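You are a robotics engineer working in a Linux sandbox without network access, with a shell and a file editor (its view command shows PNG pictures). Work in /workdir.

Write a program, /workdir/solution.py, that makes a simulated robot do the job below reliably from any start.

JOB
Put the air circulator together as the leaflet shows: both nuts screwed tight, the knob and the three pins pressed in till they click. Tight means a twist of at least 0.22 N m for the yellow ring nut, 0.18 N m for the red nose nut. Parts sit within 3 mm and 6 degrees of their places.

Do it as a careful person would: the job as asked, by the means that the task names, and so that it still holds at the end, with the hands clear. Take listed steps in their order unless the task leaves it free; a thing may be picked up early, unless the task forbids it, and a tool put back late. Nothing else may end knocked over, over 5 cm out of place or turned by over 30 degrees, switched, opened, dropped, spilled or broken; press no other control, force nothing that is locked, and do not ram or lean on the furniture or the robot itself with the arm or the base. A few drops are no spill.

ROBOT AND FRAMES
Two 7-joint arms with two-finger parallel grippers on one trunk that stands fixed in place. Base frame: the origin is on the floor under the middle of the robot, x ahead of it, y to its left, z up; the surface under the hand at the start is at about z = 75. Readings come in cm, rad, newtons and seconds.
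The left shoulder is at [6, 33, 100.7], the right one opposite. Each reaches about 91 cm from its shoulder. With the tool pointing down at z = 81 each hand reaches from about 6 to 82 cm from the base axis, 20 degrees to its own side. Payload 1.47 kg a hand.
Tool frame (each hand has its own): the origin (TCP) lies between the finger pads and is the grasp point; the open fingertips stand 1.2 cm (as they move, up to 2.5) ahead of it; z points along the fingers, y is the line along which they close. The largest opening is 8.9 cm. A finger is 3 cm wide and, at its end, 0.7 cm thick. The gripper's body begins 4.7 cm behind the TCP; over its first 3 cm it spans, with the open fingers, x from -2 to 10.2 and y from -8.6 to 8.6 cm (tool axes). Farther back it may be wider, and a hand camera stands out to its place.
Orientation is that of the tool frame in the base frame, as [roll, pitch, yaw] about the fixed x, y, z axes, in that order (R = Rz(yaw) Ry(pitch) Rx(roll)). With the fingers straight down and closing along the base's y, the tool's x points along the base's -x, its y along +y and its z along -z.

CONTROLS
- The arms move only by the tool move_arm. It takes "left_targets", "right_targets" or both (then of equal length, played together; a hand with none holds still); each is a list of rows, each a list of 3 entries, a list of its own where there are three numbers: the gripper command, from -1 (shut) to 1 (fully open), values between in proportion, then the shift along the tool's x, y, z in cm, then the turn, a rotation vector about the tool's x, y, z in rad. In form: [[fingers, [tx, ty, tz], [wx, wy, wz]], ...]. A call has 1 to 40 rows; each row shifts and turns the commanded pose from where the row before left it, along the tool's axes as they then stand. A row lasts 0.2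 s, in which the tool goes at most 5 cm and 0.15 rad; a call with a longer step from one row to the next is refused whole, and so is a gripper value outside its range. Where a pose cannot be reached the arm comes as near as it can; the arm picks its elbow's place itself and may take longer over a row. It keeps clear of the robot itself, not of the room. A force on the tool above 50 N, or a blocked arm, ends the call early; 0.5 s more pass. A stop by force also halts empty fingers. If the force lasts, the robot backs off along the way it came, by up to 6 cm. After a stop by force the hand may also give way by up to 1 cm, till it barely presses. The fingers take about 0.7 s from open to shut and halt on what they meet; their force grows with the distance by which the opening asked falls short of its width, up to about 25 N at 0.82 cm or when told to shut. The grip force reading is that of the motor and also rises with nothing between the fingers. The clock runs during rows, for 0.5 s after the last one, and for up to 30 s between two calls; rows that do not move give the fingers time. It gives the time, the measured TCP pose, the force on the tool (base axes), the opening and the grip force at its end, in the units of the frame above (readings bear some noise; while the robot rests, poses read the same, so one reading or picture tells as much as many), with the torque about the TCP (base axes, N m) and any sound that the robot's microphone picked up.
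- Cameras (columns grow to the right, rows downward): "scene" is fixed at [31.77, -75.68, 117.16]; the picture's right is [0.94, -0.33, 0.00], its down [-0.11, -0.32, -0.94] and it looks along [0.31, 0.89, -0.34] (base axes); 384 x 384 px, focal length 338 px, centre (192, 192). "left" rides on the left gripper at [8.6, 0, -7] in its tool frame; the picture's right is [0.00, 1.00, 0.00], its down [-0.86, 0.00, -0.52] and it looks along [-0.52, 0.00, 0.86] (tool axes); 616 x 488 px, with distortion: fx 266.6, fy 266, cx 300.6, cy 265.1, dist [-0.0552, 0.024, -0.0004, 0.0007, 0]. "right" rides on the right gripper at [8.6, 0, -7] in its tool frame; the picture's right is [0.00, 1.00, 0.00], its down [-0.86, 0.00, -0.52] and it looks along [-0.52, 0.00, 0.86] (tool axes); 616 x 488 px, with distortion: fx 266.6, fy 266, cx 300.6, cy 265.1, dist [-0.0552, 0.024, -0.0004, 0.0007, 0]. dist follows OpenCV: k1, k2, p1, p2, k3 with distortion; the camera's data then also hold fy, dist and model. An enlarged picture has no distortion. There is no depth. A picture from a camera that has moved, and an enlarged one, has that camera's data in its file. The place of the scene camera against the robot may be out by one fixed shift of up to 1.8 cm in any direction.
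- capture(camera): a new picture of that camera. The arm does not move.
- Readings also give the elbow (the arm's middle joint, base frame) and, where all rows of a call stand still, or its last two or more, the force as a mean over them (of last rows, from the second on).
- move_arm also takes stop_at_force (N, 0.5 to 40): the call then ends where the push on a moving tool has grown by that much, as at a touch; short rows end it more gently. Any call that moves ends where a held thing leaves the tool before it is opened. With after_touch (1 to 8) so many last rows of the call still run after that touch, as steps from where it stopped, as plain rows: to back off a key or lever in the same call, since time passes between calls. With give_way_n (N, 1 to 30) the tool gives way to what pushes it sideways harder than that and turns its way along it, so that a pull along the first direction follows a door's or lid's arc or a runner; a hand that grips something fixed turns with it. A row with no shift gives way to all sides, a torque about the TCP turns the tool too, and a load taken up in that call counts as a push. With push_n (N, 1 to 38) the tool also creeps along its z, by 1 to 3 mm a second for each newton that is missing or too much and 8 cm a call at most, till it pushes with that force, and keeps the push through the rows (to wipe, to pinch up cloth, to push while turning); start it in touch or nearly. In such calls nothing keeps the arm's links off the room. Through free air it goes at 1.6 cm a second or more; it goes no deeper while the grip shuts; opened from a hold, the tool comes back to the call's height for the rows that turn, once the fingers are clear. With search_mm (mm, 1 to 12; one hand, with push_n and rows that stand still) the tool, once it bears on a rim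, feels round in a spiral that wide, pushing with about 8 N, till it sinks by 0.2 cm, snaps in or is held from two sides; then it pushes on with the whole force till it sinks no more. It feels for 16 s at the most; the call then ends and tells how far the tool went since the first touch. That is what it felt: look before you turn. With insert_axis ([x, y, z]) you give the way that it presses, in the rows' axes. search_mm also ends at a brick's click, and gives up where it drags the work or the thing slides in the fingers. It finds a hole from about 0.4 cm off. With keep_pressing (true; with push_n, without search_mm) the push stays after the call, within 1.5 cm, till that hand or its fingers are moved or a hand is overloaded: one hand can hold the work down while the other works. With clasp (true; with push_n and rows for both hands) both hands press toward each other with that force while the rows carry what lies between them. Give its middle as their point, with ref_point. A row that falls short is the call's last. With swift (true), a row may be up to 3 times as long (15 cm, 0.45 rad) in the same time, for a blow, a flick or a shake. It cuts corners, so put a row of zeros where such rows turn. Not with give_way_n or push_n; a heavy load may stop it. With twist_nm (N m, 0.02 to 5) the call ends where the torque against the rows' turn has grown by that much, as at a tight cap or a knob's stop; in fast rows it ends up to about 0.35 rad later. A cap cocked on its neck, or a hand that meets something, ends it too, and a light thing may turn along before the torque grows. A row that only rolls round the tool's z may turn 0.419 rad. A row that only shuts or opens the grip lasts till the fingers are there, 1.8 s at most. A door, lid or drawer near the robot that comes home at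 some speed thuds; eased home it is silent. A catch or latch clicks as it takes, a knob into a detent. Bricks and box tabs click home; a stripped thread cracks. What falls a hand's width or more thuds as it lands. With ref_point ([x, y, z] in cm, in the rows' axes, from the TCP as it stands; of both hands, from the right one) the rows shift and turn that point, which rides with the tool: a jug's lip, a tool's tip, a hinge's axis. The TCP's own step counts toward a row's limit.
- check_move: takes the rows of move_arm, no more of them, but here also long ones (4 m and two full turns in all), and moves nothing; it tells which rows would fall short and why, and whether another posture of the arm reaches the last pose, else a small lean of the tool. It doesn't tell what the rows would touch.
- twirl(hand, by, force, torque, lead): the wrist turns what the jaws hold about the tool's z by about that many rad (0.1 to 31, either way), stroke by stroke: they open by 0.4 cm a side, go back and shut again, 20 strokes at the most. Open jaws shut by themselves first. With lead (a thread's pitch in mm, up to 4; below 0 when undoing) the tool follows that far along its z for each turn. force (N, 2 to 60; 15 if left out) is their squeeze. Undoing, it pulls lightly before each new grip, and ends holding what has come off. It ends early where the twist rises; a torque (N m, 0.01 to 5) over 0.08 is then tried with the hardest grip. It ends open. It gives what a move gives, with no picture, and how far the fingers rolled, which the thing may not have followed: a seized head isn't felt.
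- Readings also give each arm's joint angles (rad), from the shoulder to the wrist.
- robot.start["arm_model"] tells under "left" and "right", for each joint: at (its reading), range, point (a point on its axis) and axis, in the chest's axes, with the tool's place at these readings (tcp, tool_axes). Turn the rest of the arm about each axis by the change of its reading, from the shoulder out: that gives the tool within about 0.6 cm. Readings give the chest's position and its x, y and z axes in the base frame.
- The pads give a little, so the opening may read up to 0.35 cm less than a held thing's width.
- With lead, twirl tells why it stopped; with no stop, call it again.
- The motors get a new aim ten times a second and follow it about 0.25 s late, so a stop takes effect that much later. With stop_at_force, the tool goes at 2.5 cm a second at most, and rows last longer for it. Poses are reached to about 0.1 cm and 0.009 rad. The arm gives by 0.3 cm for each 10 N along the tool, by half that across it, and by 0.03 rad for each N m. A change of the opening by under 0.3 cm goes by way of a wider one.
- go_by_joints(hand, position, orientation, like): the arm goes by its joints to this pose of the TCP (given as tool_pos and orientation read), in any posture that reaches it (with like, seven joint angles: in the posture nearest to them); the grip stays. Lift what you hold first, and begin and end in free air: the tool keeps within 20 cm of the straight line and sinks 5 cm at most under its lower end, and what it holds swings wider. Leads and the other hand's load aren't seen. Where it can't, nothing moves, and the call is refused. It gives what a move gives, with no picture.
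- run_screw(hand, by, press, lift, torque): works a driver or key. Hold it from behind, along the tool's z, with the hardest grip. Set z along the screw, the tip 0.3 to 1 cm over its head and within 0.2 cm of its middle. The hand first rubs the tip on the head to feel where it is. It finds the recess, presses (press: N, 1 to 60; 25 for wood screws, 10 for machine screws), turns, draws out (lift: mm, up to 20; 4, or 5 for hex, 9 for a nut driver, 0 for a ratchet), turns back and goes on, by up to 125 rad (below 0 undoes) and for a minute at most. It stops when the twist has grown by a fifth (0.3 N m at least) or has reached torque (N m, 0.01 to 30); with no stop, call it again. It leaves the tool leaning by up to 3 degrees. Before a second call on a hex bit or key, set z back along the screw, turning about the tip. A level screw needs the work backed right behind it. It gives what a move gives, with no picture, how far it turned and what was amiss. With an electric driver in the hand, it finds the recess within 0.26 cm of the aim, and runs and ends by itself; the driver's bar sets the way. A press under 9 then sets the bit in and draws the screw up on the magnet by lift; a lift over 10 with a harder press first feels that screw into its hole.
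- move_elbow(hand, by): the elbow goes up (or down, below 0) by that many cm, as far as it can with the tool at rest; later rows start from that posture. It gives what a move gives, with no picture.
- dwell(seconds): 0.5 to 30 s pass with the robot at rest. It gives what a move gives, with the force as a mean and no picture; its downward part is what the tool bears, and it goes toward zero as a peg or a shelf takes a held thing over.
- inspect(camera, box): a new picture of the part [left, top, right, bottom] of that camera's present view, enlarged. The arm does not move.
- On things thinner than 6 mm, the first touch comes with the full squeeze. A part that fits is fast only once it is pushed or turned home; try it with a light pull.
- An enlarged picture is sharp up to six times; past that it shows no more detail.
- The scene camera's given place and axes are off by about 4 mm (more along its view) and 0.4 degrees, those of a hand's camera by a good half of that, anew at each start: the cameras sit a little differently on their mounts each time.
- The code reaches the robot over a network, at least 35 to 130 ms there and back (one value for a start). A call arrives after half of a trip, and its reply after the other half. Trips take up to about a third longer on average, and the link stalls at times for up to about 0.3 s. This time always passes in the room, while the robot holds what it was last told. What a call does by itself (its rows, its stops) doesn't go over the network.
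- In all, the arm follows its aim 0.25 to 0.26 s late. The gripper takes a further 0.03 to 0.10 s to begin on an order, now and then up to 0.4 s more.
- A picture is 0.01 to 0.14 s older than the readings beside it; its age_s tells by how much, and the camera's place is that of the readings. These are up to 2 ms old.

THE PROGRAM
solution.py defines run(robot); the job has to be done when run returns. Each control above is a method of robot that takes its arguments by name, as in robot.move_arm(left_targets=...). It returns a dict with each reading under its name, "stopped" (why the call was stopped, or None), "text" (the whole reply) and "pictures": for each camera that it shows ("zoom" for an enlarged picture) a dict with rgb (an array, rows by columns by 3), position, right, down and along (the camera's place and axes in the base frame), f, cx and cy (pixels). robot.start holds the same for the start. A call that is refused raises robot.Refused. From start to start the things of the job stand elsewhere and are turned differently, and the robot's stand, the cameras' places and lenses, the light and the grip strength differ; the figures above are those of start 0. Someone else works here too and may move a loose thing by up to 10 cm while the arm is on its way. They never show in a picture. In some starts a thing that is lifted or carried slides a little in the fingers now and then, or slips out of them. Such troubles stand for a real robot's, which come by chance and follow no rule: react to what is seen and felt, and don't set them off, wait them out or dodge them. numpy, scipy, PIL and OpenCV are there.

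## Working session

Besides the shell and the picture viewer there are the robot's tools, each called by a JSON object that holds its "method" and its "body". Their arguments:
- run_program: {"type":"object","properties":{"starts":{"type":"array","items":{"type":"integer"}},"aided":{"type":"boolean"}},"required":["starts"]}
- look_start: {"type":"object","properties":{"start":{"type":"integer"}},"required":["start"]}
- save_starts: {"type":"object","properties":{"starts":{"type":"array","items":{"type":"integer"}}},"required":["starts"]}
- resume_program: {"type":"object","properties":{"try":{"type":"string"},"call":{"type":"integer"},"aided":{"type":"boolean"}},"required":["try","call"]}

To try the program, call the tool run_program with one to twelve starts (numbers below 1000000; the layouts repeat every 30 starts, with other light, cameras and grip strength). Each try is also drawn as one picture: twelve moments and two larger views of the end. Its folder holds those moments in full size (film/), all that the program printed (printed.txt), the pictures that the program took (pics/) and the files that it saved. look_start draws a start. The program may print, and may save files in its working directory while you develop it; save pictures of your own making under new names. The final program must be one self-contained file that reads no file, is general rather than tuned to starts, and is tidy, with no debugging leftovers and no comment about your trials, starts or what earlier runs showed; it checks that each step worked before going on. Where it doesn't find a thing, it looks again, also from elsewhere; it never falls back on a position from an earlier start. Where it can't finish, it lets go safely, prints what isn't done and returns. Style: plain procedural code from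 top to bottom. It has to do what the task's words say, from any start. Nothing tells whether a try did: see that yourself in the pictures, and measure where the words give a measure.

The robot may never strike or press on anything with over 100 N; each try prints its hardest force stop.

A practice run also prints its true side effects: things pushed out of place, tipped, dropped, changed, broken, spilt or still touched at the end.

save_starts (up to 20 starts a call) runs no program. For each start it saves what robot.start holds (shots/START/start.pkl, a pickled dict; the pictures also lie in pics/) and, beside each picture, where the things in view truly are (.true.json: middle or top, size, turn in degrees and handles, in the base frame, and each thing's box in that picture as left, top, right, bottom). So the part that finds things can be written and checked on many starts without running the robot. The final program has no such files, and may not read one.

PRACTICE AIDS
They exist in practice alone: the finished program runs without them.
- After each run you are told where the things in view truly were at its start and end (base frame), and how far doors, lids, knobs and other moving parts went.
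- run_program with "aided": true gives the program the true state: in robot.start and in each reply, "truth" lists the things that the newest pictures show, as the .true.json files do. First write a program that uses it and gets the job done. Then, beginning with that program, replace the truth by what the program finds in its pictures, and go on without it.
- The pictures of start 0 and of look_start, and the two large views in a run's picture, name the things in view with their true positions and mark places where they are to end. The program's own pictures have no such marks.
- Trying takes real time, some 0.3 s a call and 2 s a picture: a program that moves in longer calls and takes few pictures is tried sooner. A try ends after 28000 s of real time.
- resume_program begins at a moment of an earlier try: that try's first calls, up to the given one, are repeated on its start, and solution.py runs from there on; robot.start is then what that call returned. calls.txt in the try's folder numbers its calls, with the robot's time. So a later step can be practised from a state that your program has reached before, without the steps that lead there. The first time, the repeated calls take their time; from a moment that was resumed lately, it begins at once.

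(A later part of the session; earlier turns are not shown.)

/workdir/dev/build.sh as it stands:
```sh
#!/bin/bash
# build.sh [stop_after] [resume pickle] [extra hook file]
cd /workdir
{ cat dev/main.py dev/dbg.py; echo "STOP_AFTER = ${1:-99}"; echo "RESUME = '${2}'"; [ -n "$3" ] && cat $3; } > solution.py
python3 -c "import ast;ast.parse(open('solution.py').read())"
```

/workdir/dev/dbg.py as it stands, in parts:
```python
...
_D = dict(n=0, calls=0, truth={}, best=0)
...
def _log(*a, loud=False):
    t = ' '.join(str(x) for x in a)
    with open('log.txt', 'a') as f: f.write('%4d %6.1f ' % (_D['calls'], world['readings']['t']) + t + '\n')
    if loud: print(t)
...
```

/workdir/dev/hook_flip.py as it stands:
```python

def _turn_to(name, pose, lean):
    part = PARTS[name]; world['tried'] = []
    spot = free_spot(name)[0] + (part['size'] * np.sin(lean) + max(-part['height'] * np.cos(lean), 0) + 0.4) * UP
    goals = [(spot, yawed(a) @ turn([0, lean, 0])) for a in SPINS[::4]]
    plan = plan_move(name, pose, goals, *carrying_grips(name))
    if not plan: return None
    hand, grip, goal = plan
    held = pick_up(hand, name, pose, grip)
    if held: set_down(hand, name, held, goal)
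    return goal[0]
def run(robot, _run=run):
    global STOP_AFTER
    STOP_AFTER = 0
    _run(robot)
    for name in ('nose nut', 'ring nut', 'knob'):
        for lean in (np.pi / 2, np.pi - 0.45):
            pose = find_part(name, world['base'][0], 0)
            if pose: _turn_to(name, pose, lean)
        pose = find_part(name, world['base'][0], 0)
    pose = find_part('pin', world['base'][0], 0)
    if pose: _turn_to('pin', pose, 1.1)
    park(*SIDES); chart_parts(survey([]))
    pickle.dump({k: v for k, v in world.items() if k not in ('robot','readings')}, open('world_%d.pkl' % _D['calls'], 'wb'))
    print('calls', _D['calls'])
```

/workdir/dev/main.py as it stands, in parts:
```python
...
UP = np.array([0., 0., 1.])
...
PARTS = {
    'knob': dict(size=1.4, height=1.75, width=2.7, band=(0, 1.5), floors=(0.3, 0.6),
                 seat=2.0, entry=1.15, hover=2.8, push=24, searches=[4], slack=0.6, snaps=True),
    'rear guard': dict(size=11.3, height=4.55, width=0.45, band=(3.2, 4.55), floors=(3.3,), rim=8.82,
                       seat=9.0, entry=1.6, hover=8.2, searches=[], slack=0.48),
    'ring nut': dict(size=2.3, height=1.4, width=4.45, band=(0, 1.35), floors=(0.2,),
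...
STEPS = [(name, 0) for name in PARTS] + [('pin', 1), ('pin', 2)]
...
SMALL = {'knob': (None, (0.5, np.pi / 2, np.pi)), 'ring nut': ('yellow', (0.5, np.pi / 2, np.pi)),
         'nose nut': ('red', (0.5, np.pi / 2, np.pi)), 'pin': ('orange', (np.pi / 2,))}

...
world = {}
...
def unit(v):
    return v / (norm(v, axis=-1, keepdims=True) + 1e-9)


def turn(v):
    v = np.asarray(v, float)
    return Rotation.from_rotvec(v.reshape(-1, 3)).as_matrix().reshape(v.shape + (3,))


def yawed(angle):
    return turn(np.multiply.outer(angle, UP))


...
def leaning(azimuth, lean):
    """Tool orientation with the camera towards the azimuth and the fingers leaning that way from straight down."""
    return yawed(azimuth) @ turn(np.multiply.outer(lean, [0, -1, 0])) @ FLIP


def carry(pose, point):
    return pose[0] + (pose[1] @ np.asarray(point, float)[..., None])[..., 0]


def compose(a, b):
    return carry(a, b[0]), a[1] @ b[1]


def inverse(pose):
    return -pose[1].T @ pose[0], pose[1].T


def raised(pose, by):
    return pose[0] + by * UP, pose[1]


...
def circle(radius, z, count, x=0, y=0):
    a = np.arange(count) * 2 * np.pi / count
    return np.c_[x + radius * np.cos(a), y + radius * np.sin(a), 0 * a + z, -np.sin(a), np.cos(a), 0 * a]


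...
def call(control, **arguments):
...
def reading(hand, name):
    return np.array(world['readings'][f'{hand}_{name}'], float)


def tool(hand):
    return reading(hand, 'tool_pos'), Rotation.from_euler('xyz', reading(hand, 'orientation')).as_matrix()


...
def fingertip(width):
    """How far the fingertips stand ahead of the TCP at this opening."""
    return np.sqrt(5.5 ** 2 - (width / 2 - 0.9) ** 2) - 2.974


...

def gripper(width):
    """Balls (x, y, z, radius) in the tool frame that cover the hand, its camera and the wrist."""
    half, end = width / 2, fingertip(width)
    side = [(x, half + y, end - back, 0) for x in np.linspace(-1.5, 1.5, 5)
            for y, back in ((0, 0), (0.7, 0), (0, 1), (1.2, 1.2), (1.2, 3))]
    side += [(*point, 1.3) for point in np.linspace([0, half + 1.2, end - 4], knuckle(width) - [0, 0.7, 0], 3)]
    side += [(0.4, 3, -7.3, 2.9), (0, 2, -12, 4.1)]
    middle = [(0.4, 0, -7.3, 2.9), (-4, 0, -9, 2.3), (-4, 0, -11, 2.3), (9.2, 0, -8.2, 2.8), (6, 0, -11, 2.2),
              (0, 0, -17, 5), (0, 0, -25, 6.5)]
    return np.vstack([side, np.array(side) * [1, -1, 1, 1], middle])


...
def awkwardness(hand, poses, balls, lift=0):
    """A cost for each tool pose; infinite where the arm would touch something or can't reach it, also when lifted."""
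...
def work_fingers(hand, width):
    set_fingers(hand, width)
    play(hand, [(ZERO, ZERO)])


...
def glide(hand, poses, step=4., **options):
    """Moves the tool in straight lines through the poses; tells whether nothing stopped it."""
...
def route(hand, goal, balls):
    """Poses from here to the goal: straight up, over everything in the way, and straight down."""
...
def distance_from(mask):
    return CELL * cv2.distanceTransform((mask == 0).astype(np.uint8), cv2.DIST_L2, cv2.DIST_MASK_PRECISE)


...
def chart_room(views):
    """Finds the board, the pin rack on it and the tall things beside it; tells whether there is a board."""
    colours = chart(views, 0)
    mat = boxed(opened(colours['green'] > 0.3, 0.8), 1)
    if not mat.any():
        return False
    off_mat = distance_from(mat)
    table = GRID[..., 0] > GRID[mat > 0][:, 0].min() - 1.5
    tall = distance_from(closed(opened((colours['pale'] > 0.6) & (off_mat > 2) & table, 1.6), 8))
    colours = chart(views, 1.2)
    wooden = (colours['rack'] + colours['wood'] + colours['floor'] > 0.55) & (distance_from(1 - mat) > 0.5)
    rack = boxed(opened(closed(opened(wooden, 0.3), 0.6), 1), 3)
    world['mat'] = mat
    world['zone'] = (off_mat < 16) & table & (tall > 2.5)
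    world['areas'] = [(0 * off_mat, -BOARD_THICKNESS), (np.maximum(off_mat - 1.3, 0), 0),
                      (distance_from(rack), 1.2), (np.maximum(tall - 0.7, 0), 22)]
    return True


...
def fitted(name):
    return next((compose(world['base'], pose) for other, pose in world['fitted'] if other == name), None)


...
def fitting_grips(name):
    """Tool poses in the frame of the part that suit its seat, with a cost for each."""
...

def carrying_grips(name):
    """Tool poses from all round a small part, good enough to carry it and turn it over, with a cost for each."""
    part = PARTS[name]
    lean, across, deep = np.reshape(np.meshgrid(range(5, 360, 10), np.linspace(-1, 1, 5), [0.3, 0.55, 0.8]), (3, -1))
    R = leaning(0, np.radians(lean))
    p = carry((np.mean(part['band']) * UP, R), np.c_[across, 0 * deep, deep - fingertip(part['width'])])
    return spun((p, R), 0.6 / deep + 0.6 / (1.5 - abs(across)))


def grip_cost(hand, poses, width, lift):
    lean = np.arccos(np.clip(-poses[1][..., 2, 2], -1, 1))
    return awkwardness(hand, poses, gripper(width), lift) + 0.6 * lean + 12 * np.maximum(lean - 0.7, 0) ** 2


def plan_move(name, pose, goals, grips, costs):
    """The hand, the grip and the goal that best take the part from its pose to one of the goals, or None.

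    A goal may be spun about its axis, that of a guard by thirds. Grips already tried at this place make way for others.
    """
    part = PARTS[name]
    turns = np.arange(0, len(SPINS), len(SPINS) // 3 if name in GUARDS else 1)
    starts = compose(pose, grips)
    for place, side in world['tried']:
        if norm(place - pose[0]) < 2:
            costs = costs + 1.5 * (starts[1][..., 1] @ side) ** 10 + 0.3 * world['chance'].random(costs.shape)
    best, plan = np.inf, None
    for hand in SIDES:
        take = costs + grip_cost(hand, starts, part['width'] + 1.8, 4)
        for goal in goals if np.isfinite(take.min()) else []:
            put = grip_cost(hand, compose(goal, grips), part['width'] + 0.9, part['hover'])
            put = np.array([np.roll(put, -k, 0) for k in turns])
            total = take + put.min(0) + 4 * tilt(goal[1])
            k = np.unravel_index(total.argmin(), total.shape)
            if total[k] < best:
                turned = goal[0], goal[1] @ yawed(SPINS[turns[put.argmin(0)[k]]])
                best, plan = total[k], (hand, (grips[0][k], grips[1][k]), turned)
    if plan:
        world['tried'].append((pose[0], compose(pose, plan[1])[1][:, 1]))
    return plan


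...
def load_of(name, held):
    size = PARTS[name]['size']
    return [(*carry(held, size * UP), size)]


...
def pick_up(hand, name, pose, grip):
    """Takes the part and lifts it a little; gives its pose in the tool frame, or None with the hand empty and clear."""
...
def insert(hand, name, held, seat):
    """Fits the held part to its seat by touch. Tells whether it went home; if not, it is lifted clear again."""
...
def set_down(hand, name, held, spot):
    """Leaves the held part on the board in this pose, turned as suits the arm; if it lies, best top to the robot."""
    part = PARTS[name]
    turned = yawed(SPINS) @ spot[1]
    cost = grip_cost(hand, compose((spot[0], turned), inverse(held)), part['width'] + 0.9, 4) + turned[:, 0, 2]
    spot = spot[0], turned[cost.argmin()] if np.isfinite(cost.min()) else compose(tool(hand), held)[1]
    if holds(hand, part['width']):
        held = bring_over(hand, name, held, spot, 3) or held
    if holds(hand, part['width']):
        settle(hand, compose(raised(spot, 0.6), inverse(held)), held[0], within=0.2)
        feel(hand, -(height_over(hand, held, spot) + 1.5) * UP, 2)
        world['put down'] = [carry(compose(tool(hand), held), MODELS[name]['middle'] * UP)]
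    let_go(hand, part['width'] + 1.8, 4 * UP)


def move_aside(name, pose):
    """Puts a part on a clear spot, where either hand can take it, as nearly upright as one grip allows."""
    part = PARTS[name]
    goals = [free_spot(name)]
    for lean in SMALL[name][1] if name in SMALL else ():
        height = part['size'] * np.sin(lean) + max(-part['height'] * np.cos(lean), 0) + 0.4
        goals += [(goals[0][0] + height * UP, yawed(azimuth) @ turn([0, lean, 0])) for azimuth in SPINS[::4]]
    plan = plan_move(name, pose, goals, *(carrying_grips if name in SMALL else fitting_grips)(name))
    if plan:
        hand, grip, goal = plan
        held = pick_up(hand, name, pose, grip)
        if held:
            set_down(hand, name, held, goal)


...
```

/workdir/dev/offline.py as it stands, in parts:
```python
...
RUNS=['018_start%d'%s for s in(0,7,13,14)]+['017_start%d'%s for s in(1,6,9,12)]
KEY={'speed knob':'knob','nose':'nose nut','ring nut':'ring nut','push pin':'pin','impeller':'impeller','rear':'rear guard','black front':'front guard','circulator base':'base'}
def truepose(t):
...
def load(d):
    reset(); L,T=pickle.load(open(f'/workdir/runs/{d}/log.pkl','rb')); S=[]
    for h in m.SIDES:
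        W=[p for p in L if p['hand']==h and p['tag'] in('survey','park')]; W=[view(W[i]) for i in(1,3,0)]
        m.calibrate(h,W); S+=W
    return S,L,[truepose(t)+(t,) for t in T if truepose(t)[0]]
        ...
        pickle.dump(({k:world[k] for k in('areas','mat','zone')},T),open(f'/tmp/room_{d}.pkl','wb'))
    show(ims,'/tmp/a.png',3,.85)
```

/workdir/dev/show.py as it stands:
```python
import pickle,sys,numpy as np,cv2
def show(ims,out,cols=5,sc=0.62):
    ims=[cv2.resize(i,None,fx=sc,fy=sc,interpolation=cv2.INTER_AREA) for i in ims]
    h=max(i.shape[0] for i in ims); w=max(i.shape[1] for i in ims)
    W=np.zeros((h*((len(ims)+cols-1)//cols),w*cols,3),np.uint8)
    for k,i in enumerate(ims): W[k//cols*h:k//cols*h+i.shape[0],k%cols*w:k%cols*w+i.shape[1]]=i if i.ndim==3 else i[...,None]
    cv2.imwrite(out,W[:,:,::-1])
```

```bash
cd /workdir; cat > /tmp/rack.py <<'E'
import pickle,sys,glob,numpy as np,cv2
ims=[]
for run in sys.argv[1:]:
    f=sorted(glob.glob(f'runs/{run}/world_*.pkl'),key=lambda s:int(s.split('_')[-1][:-4]))[0]
    w=pickle.load(open(f,'rb'))
    im=np.zeros(w['mat'].shape+(3,),np.uint8)+60
    im[w['mat']>0]=(60,140,60)
    im[w['areas'][2][0]==0]=(80,160,200)
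    for n,p in w['loose']:
        r={'rear guard':11.3,'front guard':11.3,'impeller':7.6,'pin':.8}.get(n,1.5)
        cv2.circle(im,(int((p[1]+80)*4),int((p[0]-25)*4)),int(r*4),(0,0,255),1)
    r=(w['areas'][2][0]==0).astype(np.uint8)
    cs,_=cv2.findContours(r,cv2.RETR_EXTERNAL,cv2.CHAIN_APPROX_SIMPLE)
    o=[]
    for c in cs:
        (cy,cx),(a,b),an=cv2.minAreaRect(c); o.append('%.1f,%.1f %.1fx%.1f'%(cx/4+25,cy/4-80,max(a,b)/4,min(a,b)/4))
    pts=np.argwhere(w['mat']>0); x0,y0=pts.min(0)/4+[25,-80]
    print(run,o,'mat corner',x0,y0)
    im=im[::-1,::-1].copy()[100:300,280:560]; cv2.putText(im,run,(5,15),0,0.5,(0,255,255))
    ims.append(im)
while len(ims)%4: ims.append(0*ims[0])
cv2.imwrite('/tmp/a.png',np.vstack([np.hstack(ims[i:i+4]) for i in range(0,len(ims),4)]))
E
python3 /tmp/rack.py $(cd runs; ls -d 029_* 027_start3* 026_start1[79]); cat dev/offline.py
```

```text
026_start17 ['53.9,-22.4 13.2x3.2'] mat corner 45.0 -31.75
026_start19 ['48.9,-32.5 13.0x3.2'] mat corner 40.25 -41.75
027_start30 ['53.9,-22.4 13.2x3.2'] mat corner 45.25 -31.5
027_start31 ['54.1,-27.4 13.2x3.2'] mat corner 45.5 -36.75
027_start32 ['59.0,-22.9 13.2x3.5'] mat corner 50.5 -32.0
027_start33 ['53.9,-32.5 13.0x3.2'] mat corner 45.25 -41.75
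027_start34 ['58.9,-22.6 13.2x3.2'] mat corner 50.25 -31.75
027_start36 ['54.1,-32.2 13.0x3.2'] mat corner 45.5 -41.5
029_start10 ['48.6,-34.2 13.0x3.2'] mat corner 39.75 -43.25
029_start14 ['53.1,-22.4 13.2x3.2'] mat corner 44.25 -31.5
029_start35 ['58.9,-22.6 13.2x3.2'] mat corner 50.25 -31.75
029_start37 ['53.2,-26.6 13.2x3.0'] mat corner 44.25 -36.25
029_start38 ['59.0,-22.4 13.2x3.5'] mat corner 50.25 -31.5
029_start39 ['48.4,-17.8 13.0x3.2'] mat corner 39.5 -27.25
029_start41 ['58.9,-27.4 13.2x3.2'] mat corner 50.25 -36.75
029_start42 ['58.9,-22.6 13.2x3.2'] mat corner 50.25 -31.75
029_start43 ['53.4,-29.0 13.5x3.2'] mat corner 44.75 -38.25
029_start44 ['53.4,-22.5 13.5x3.2'] mat corner 44.0 -31.75
029_start45 ['53.9,-27.4 13.2x3.2'] mat corner 45.25 -36.5
029_start46 ['53.5,-41.5 13.5x3.5'] mat corner 44.25 -51.0
import sys; sys.path.insert(0,'/workdir/dev')
import numpy as np, pickle, time, cv2
import main as m
from main import world
from show import show
np.set_printoptions(precision=2,suppress=True,linewidth=200)
RUNS=['018_start%d'%s for s in(0,7,13,14)]+['017_start%d'%s for s in(1,6,9,12)]
KEY={'speed knob':'knob','nose':'nose nut','ring nut':'ring nut','push pin':'pin','impeller':'impeller','rear':'rear guard','black front':'front guard','circulator base':'base'}
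def truepose(t):
    k=[v for n,v in KEY.items() if n in t['name']]
    if not k or 'foot_top_z' not in t: return None,None
    k=k[0]; a=np.radians(t['yaw']+90); off={'rear guard':1.1,'front guard':1.1,'impeller':.45,'base':-2.4}.get(k,0)
    return k,(np.array([t['centre'][0]-off*np.cos(a),t['centre'][1]-off*np.sin(a),t['foot_top_z'][0]]),m.yawed(a))
def reset():
    world.clear(); world.update({'chance':np.random.default_rng(0),'shoulders':{'left':np.array([6,33,100.7]),'right':np.array([6,-33,100.7])},
      'fingers':dict.fromkeys(m.SIDES,1.),'mount error':dict.fromkeys(m.SIDES,(m.ZERO,m.UPRIGHT)),'cameras':{},'green':{},'level':75.9,'loose':[],'fitted':[],'to do':list(m.STEPS),'readings':{}})
def view(p):
    h=p['hand']; world['readings'].update({h+'_tool_pos':p['tool'][0],h+'_orientation':m.Rotation.from_matrix(p['tool'][1]).as_euler('xyz'),h+'_grip_width':p['w']})
    v=m.make_view(h,p); v['tag']=p['tag']; v['full']='dist' in p; return v
def load(d):
    reset(); L,T=pickle.load(open(f'/workdir/runs/{d}/log.pkl','rb')); S=[]
    for h in m.SIDES:
        W=[p for p in L if p['hand']==h and p['tag'] in('survey','park')]; W=[view(W[i]) for i in(1,3,0)]
        m.calibrate(h,W); S+=W
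    return S,L,[truepose(t)+(t,) for t in T if truepose(t)[0]]
def draw(v,name,pose,gamma=.7):
    im=(255*(v['rgb']/255)**gamma).astype(np.uint8); im[v['hidden']>0]//=2
    for u in m.project(v,m.outline(m.MODELS[name],pose,v)[:,:3]): cv2.circle(im,tuple(int(x) for x in np.round(u*16)),16,(255,0,255),-1,cv2.LINE_AA,4)
    return im
if __name__=='__main__':
    ims=[]
    PAL=np.array([(60,140,80),(150,100,60),(240,200,120),(200,190,170),(255,255,255),(0,0,0),(0,80,255),(255,0,0),(255,130,0),(255,255,0)])
    for d in RUNS:
        S,L,T=load(d); t0=time.time()
        m.chart_room(S); b=m.chart_base(S); world['base']=b; tb=[p for k,p,_ in T if k=='base'][0]
        print(d,world['mount error']['left'],world['mount error']['right'],'base',b[0]-tb[0],round(np.degrees(m.heading(b[1]))))
        for views in ([S] if d[2]=='7' else [S,S[2::3]]):
            pl=m.chart_parts(views); o='   '
            for k,ps in pl.items():
                tr=[p[0] for n,p,_ in T if n==k]
                o+=k[:3]+':'+','.join('%.2f(%.1f)'%(s,min(np.linalg.norm((p-t)[:2]) for t in tr)) if i<len(tr) else '%.2f'%s for i,(p,s) in enumerate(ps))+' '
            print(o,round(time.time()-t0,1))
        c=m.chart(S,1.5); im=np.tensordot(np.stack([c[k] for k in m.COLOURS],-1),PAL,1); im[~world['zone']]*=.6
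        a=world['areas']; im[a[3][0]==0]=im[a[3][0]==0]*.5+(100,0,100); im[a[2][0]==0]=(0,255,255)
        ims.append(im[::-1,::-1].astype(np.uint8))
        pickle.dump(({k:world[k] for k in('areas','mat','zone')},T),open(f'/tmp/room_{d}.pkl','wb'))
    show(ims,'/tmp/a.png',3,.85)
```

View /tmp/a.png

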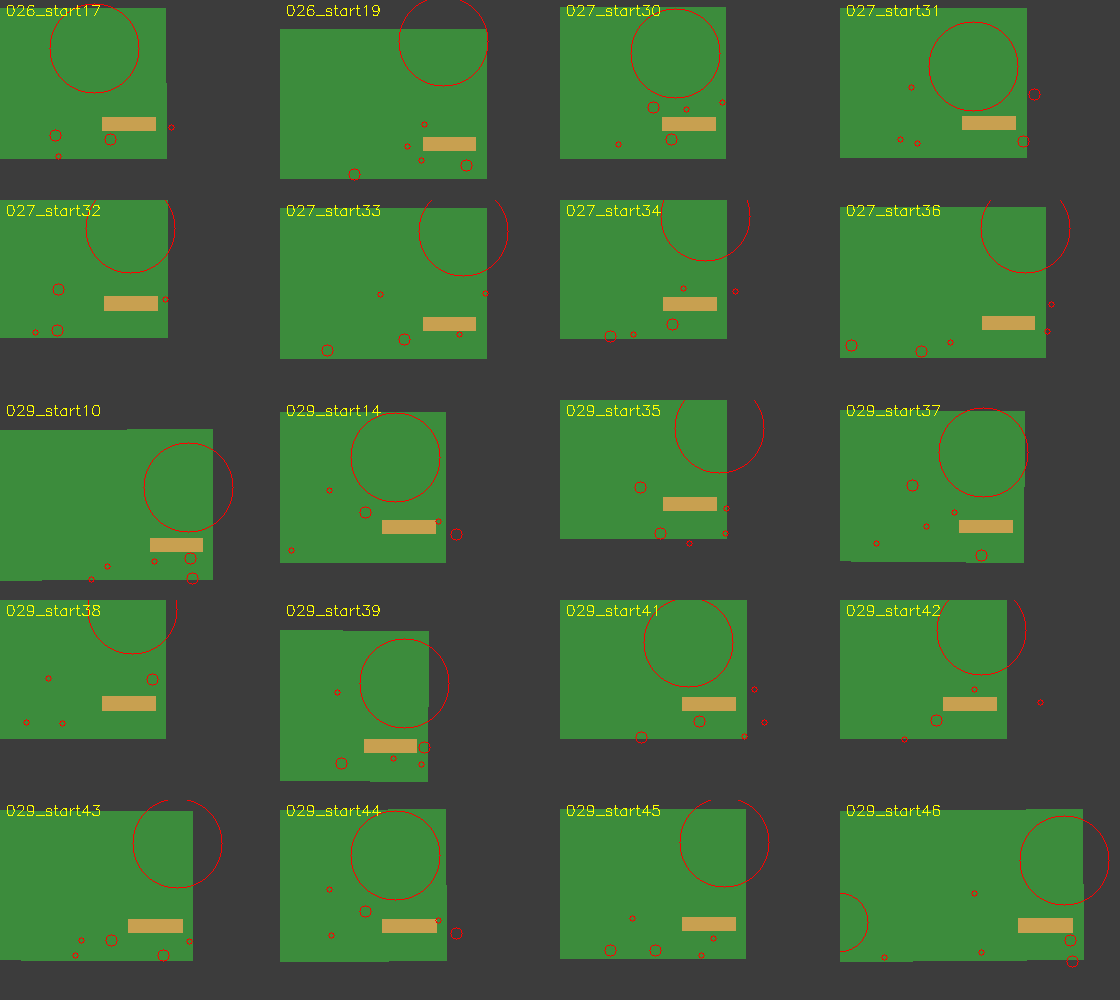

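```bash
cd /workdir; python3 - <<'E'
s=open('dev/main.py').read()
def rep(a,b):
    global s
    assert s.count(a)==1,(a,s.count(a)); s=s.replace(a,b)
rep('''def gripper(width):
    """Balls (x, y, z, radius) in the tool frame that cover the hand, its camera and the wrist."""
    half, end = width / 2, fingertip(width)
    side = [(x, half + y, end - back, 0) for x in np.linspace(-1.5, 1.5, 5)
            for y, back in ((0, 0), (0.7, 0), (0, 1), (1.2, 1.2), (1.2, 3))]
''','''def gripper(width, stroke=0):
    """Balls (x, y, z, radius) in the tool frame that cover the hand, also as it shuts by the stroke, and the wrist."""
    half, end = width / 2, fingertip(width)
    profile = [(0, 0), (0.7, 0), (0, 1), (1.2, 1.2), (1.2, 3), (-stroke / 2, end - fingertip(width - stroke))]
    side = [(x, half + y, end - back, 0) for x in np.linspace(-1.5, 1.5, 5) for y, back in profile]
''')
rep('''def grip_cost(hand, poses, width, lift):
    lean = np.arccos(np.clip(-poses[1][..., 2, 2], -1, 1))
    return awkwardness(hand, poses, gripper(width), lift)''','''def grip_cost(hand, poses, balls, lift):
    lean = np.arccos(np.clip(-poses[1][..., 2, 2], -1, 1))
    return awkwardness(hand, poses, balls, lift)''')
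rep("grip_cost(hand, starts, part['width'] + 1.8, 4)","grip_cost(hand, starts, gripper(part['width'] + 1.8, 1.8), 4)")
rep("grip_cost(hand, compose(goal, grips), part['width'] + 0.9, part['hover'])","grip_cost(hand, compose(goal, grips), gripper(part['width'] + 0.9), part['hover'])")
rep('''    cost = grip_cost(hand, compose((spot[0], turned), inverse(held)), part['width'] + 0.9, 4) + turned[:, 0, 2]
''','''    poses = compose((spot[0] + 0.5 * UP, turned), inverse(held))
    cost = grip_cost(hand, poses, gripper(part['width'] + 0.9), 2.5) + turned[:, 0, 2]
''')
rep("(distance_from(rack), 1.2)","(np.maximum(distance_from(rack) - 0.35, 0), 1.3)")
rep("'pin': ('orange', (np.pi / 2,))}","'pin': ('orange', (np.pi / 2, np.pi))}")
open('dev/main.py','w').write(s)
E
cat > /tmp/t5.py <<'E'
import sys; sys.path.insert(0,'/workdir/dev')
from fits import *
w=pickle.load(open(sorted(glob.glob('/workdir/runs/%s/world_*'%sys.argv[1]),key=lambda s:int(s.split('_')[-1][:-4]))[-1],'rb')); world.update(w); world['loose']=[]; world['tried']=[]
b=world['base'][0]; print(b)
grips,costs=m.carrying_grips('pin'); part=m.PARTS['pin']
def ok(pose):
    st=m.compose(pose,grips)
    return any(np.isfinite(m.grip_cost(h,st,m.gripper(part['width']+1.8,1.8),4)).any() for h in m.SIDES)
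t=time.time()
print('az   ',' '.join('%4d'%a for a in range(0,360,30)))
for r in (10.8,11.5,12.5,14,17):
  o=''
  for az in range(0,360,30):
    xy=b[:2]+r*np.array([np.cos(np.radians(az)),np.sin(np.radians(az))])
    inv=ok((np.r_[xy,78.5],m.turn([0,np.pi,0])))
    n=0
    for a in range(0,180,45):
        R=m.yawed(np.radians(a+az))@m.turn([0,np.pi/2,0]); n+=ok((np.r_[xy,76.69]-1.75*R[:,2],R))
    o+='  %s/%d'%('I' if inv else '-',n)
  print('%5.1f'%r,o,flush=True)
print(time.time()-t)
E
(python3 /tmp/t5.py 029_start35 > /tmp/o1 &  python3 /tmp/t5.py 029_start10 > /tmp/o2; wait); cat /tmp/o1 /tmp/o2
```

```text
[70.01 10.98 75.9 ]
az       0   30   60   90  120  150  180  210  240  270  300  330
 10.8   -/0  -/0  -/0  I/1  -/0  I/1  -/0  I/0  -/0  I/1  -/0  -/0
 11.5   -/0  -/0  I/0  I/1  -/0  I/1  -/0  I/1  -/0  I/1  I/0  -/0
 12.5   -/0  I/0  I/1  I/3  I/1  I/3  -/0  I/2  I/1  I/2  I/1  -/0
 14.0   -/0  I/0  I/1  I/3  I/3  I/3  -/0  I/3  I/3  I/3  I/1  -/0
 17.0   -/0  I/1  I/3  I/4  I/4  I/4  I/1  I/4  I/4  I/4  I/2  I/1
30.726089477539062
[61.52 -0.72 75.9 ]
az       0   30   60   90  120  150  180  210  240  270  300  330
 10.8   -/0  -/0  -/0  I/1  -/0  -/0  -/0  I/1  -/0  I/1  I/0  -/0
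 11.5   -/0  -/0  I/1  I/1  -/0  I/1  -/0  I/1  -/0  I/1  I/1  -/0
 12.5   -/0  I/1  I/2  I/3  -/0  I/2  -/0  I/3  I/1  I/3  I/2  I/1
 14.0   -/0  I/0  I/3  I/3  I/3  I/3  -/0  I/3  I/3  I/3  I/3  I/0
 17.0   -/0  I/1  I/4  I/4  I/4  I/4  I/1  I/4  I/4  I/4  I/4  I/1
41.04867744445801
```

```bash
cd /workdir; python3 - <<'E'
s=open('dev/main.py').read()
def rep(a,b):
    global s
    assert s.count(a)==1,(a,s.count(a)); s=s.replace(a,b)
rep('''def carrying_grips(name):
    """Tool poses from all round a small part, good enough to carry it and turn it over, with a cost for each."""
''','''def carrying_grips(name, skew):
    """Tool poses from all round a small part, good enough to carry it and turn it over, with a cost for each.

    With a skew, the fingers meet the part at that angle and turn it square as they shut.
    """
''')
rep("    R = leaning(0, np.radians(lean))\n    p = carry((np.mean","    R = leaning(0, np.radians(lean)) @ yawed(skew)\n    p = carry((np.mean")
rep('''    plan = plan_move(name, pose, goals, *(carrying_grips if name in SMALL else fitting_grips)(name))
    if plan:
        hand, grip, goal = plan
        held = pick_up(hand, name, pose, grip)
        if held:
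            set_down(hand, name, held, goal)
''','''    choices = [carrying_grips(name, skew) for skew in (0, 0.3, -0.3, 0.6, -0.6)] if name in SMALL else []
    for grips in choices or [fitting_grips(name)]:
        plan = plan_move(name, pose, goals, *grips)
        if plan:
            hand, grip, goal = plan
            held = pick_up(hand, name, pose, grip)
            if held:
                set_down(hand, name, held, goal)
            return
''')
open('dev/main.py','w').write(s)
t=open('/tmp/t5.py').read()
t=t.replace("grips,costs=m.carrying_grips('pin');","G=[m.carrying_grips('pin',k)[0] for k in (0,.3,-.3,.6,-.6)];").replace("    st=m.compose(pose,grips)\n","").replace("m.grip_cost(h,st,","m.grip_cost(h,m.compose(pose,g),").replace("for h in m.SIDES)","for g in G for h in m.SIDES)")
open('/tmp/t5.py','w').write(t)
E
sed -i "s/carrying_grips(name))/carrying_grips(name, 0))/" dev/hook_flip.py
(python3 /tmp/t5.py 029_start35 > /tmp/o1 &  python3 /tmp/t5.py 029_start10 > /tmp/o2; wait); cat /tmp/o1 /tmp/o2
```

```text
[70.01 10.98 75.9 ]
az       0   30   60   90  120  150  180  210  240  270  300  330
 10.8   -/0  -/0  -/0  I/1  -/0  I/1  -/0  I/1  -/0  I/1  -/0  -/0
 11.5   -/0  -/0  I/0  I/2  -/0  I/2  -/0  I/2  -/0  I/2  I/0  -/0
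 12.5   -/0  I/2  I/3  I/3  I/1  I/3  -/0  I/3  I/1  I/3  I/2  -/0
 14.0   -/0  I/1  I/3  I/4  I/3  I/4  -/0  I/4  I/3  I/3  I/2  -/1
 17.0   -/0  I/2  I/4  I/4  I/4  I/4  I/3  I/4  I/4  I/4  I/3  I/2
103.31231236457825
[61.52 -0.72 75.9 ]
az       0   30   60   90  120  150  180  210  240  270  300  330
 10.8   -/0  -/0  -/1  I/1  -/0  -/1  -/0  I/1  -/0  I/1  I/1  -/0
 11.5   -/0  -/0  I/2  I/3  -/0  I/2  -/0  I/2  -/0  I/3  I/2  -/0
 12.5   -/0  I/2  I/4  I/3  -/0  I/3  -/0  I/3  I/1  I/3  I/4  I/2
 14.0   -/0  I/2  I/4  I/4  I/3  I/4  -/0  I/4  I/3  I/4  I/4  I/2
 17.0   -/0  I/2  I/4  I/4  I/4  I/4  I/3  I/4  I/4  I/4  I/4  I/3
137.20109939575195
```

```bash
cd /workdir; grep -n "=====" runs/029_start43/log.txt | tail -7 | cut -c1-80; W=200 dev/lg 029_start43 290 364 | grep -v "move_ . [0-9]* \[\|go_by\|chart\|look_at_fan\|track_fan" | sed 's/J[-0-9.,]* //; s/moved \[[^]]*\] //' | cut -c1-170
```

```text
332: 253  790.0 ===== front ok R+22 x2
333: 253  790.0 ===== pin 0
370: 282  853.0 ===== pin ok L+0 
371: 282  853.0 ===== pin 1
475: 360 1014.1 ===== pin ok L+22 x4
476: 360 1014.1 ===== pin 2
515: 391 1078.7 ===== pin ok R+0 
 290 870.3 fit#56 fit_round_part pin score 0.86 [50.19 -10.31 76.14] tilt 0.6 yaw -0.0 | err [0.19 -0.1 0.24] yaw -88 tilt 0
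 290 870.3 < find_part [50.18 -10.29 75.9]
 290 870.3 plan pin L+22 grip [-0.09 -0.02 4.5] roll 0.0>0.4 stretch 46>62 
 290 870.3 > pick_up left pin [50.18 -10.29 75.9] [-0.09 -0.02 4.5]
 294 882.5 fit#57 pick_up pin score 0.66 [50.11 -10.07 75.9] tilt 0.1 yaw 122.1 | err [0.11 0.13 0.] yaw -88 tilt 0
 295 883.4 move_ l 1 stop=5 [50.16 -10.14 83.87] F [-1.2 -0.4 -1.5] w 3.4 
 296 885.3 move_ l 7 stop=5 [50.13 -10.19 80.43] F [0.3 -0.4 -0.6] w 3.4 
 298 887.7 move_ l 4 stop=9 [50.14 -10.13 81.92] F [0.5 0.5 0.2] w 1.61 
 298 887.7 < pick_up [-1.78 0. 4.18]
 298 887.7 > insert left pin [-1.78 0. 4.18] [76.81 4.57 88.68]
 299 890.3 < insert False
 299 890.3 > set_down left pin [-1.78 0. 4.18] [51.25 -7.5 75.9]
 301 894.4 move_ l 11 stop=12 [61.59 -3.91 105.14] F [-0.7 0. -0.1] w 3.38 
 301 894.4 < set_down None
 301 894.4 > inspect_seat pin 1 False
 307 907.3 fit#59 inspect_seat pin score 0.19 [76.63 4.52 87.86] tilt 1.4 yaw 0.0 | err [15.13 -8.71 -0.74] yaw 0 tilt 1
 307 907.3 < inspect_seat (None, False)
 307 907.3 > find_part pin [76.81 4.54 88.68] 1
 315 924.8 fit#60 fit_round_part pin score 0.34 [52.69 -10.92 74.68] tilt 6.4 yaw -0.3 | err [0. -0.41 -1.12] yaw -72 tilt 90
 315 924.8 fit#61 fit_round_part pin score 0.71 [52.47 -9.53 76.84] tilt 89.9 yaw -152.2 | err [0.08 -0.17 1.04] yaw -72 tilt 90
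 315 924.8 < find_part [52.47 -9.53 76.69]
 315 924.8 plan pin NONE
 315 924.8 > move_aside pin [52.47 -9.53 76.69]
 315 924.8 plan pin R-35 grip [-2.1 0. 3.] roll 1.5>1.5 stretch 47>47 lean 55>35 goal tilt 0
 315 924.8 > pick_up right pin [52.47 -9.53 76.69] [-2.1 0. 3.]
 317 936.7 fit#62 pick_up pin score 0.69 [52.45 -9.46 76.7] tilt 90.0 yaw 108.0 | err [0.05 -0.1 0.9] yaw -72 tilt 90
 318 937.6 move_ r 1 stop=5 [53.29 -12.24 82.29] F [0.1 -1.2 -0.6] w 3.42 
 319 939.8 move_ r 8 stop=5 [53.47 -12.33 78.72] F [0. 0.3 0.1] w 3.42 
 321 942.5 move_ r 4 stop=9 [53.46 -12.34 80.22] F [-1.4 1. -0.1] w 1.64 
 321 942.5 < pick_up [0.05 0. 3.67]
 321 942.5 > set_down right pin [0.05 0. 3.67] [51.25 -7.5 75.9]
 323 946.6 fit#63 measure_in_hand pin score 0.82 [51.46 -7.81 78.73] tilt 0.4 yaw -60.0 | err [0.26 -0.4 -0.07] yaw -70 tilt 0
 324 948.4 move_ r 5 stop=5 [50.03 -5.45 79.76] F [-0.2 -0.4 -0.7] w 1.64 
 325 949.7 move_ r 6 stop=2 [50.09 -5.39 79.06] F [0.6 -0.1 0.1] w 1.64 STOP4: TOUCH
 327 953.5 move_ r 11 stop=12 [49.99 -5.43 83.16] F [0.3 0. 0.] w 3.41 
 327 953.5 < set_down None
 327 953.5 < move_aside None
 327 953.5 > find_part pin [76.81 4.54 88.68] 2
 336 970.8 fit#64 fit_round_part pin score 0.86 [51.18 -7.29 76.15] tilt 0.8 yaw 0.0 | err [0.07 -0.18 0.25] yaw -70 tilt 0
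 336 970.8 < find_part [51.16 -7.27 75.9]
 336 970.8 plan pin L+22 grip [-0.09 -0.02 4.5] roll 0.1>0.4 stretch 44>62 
 336 970.8 > pick_up left pin [51.16 -7.27 75.9] [-0.09 -0.02 4.5]
 340 982.0 fit#65 pick_up pin score 0.63 [51.12 -7.01 75.9] tilt 0.0 yaw 127.7 | err [0.02 0.09 0.] yaw -70 tilt 0
 341 982.8 move_ l 1 stop=5 [51.13 -7.05 83.95] F [0.6 0.7 -0.3] w 3.42 
 342 985.0 move_ l 8 stop=5 [51.22 -7.07 80.36] F [-0.1 0.4 -0.1] w 3.42 
 344 987.7 move_ l 4 stop=9 [51.27 -7.03 81.95] F [0.4 -0.4 -0.2] w 1.59 
 344 987.7 < pick_up [-1.82 0. 4.19]
 344 987.7 > insert left pin [-1.82 0. 4.19] [76.81 4.54 88.68]
 346 991.7 fit#66 measure_in_hand pin score 0.76 [76.73 4.72 91.71] tilt 1.4 yaw -179.8 | err [-0.09 0.03 -0.09] yaw -33 tilt 2
 347 993.2 move_ l 4 stop=5 [76.92 4.45 94.76] F [0.1 1.2 -0.2] w 1.59 
 348 993.9 move_ l 1 stop=5 [76.91 4.47 94.77] F [0.2 0. -0.5] w 1.59 
 349 994.7 move_ l 1 stop=5 [77.06 4.55 94.63] F [-0.1 0.4 -0.4] w 1.59 
 350 995.5 move_ l 1 stop=5 [77.04 4.51 94.74] F [1. -0.2 0.2] w 1.59 
 351 996.9 move_ l 6 stop=3 [76.98 4.55 93.68] F [-0.3 0.7 -4.7] w 1.59 STOP4: TOUCH
 352 1004.9 move_ l 5 push=18 sear=4 [76.8 4.54 93.15] F [0.3 0.7 -1.9] w 1.59 STOP5: it sank and bears again, or is held from two sides the left went: [-0.22, 0.03, -0.6
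 352 1004.9 < insert True
 354 1008.1 move_ l 8 stop=12 [76.84 4.49 96.16] F [0.4 1. 0.1] w 2.5 
 354 1008.1 > inspect_seat pin 1 True
 360 1014.1 fit#68 inspect_seat pin score 0.76 [76.76 4.66 88.73] tilt 1.0 yaw -0.0 | err [0.08 0.04 0.13] yaw -30 tilt 1
 360 1014.1 < inspect_seat ([76.76 4.66 88.73], True)
 360 1014.1 ===== pin ok L+22 x4
 360 1014.1 ===== pin 2
 360 1014.1 > find_part pin [61.75 -4.23 88.68] 0
```

```bash
cd /workdir; cat > dev/hook_drop.py <<'E'

_DROP = {60: ('rear guard', 3), 61: ('rear guard', 10), 62: ('ring nut', 3), 63: ('ring nut', 7), 64: ('impeller', 2.5), 65: ('impeller', 7),
         66: ('nose nut', 3), 67: ('nose nut', 6.5), 68: ('front guard', 3), 69: ('front guard', 8), 70: ('pin', 4), 71: ('pin', 1.5)}[int(os.getcwd().split('start')[-1])]
ATTEMPTS = 6
STOP_AFTER = [n for n, _ in STEPS].index(_DROP[0]) + (2 if _DROP[0] == 'pin' else 1)
_bring = bring_over
def bring_over(hand, name, held, seat, hover):
    if name != _DROP[0] or _D.get('dropped') or hover != PARTS[name]['hover'] or (name == 'pin' and not fitted('pin')):
        return _bring(hand, name, held, seat, hover)
    _D['dropped'] = 1
    goal = compose(raised(seat, hover), inverse(held))
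    poses = route(hand, goal, np.vstack([gripper(reading(hand, 'grip_width')), *load_of(name, held)]))
    keep = [q for q in poses if norm((carry(q, held[0]) - seat[0])[:2]) > _DROP[1] + 1]
    last = poses[len(keep)]; way = (carry(last, held[0]) - seat[0]) * [1, 1, 0]
    glide(hand, keep + [(last[0] - way + _DROP[1] * unit((carry(keep[-1], held[0]) - seat[0]) * [1, 1, 0]), last[1])])
    _log('HOOK DROP', name, carry(tool(hand), held[0]), seat[0])
    work_fingers(hand, PARTS[name]['width'] + 1.8); call('dwell', seconds=1)
    return None
E
dev/build.sh 99 '' dev/hook_drop.py
```

```text
(no output)
```

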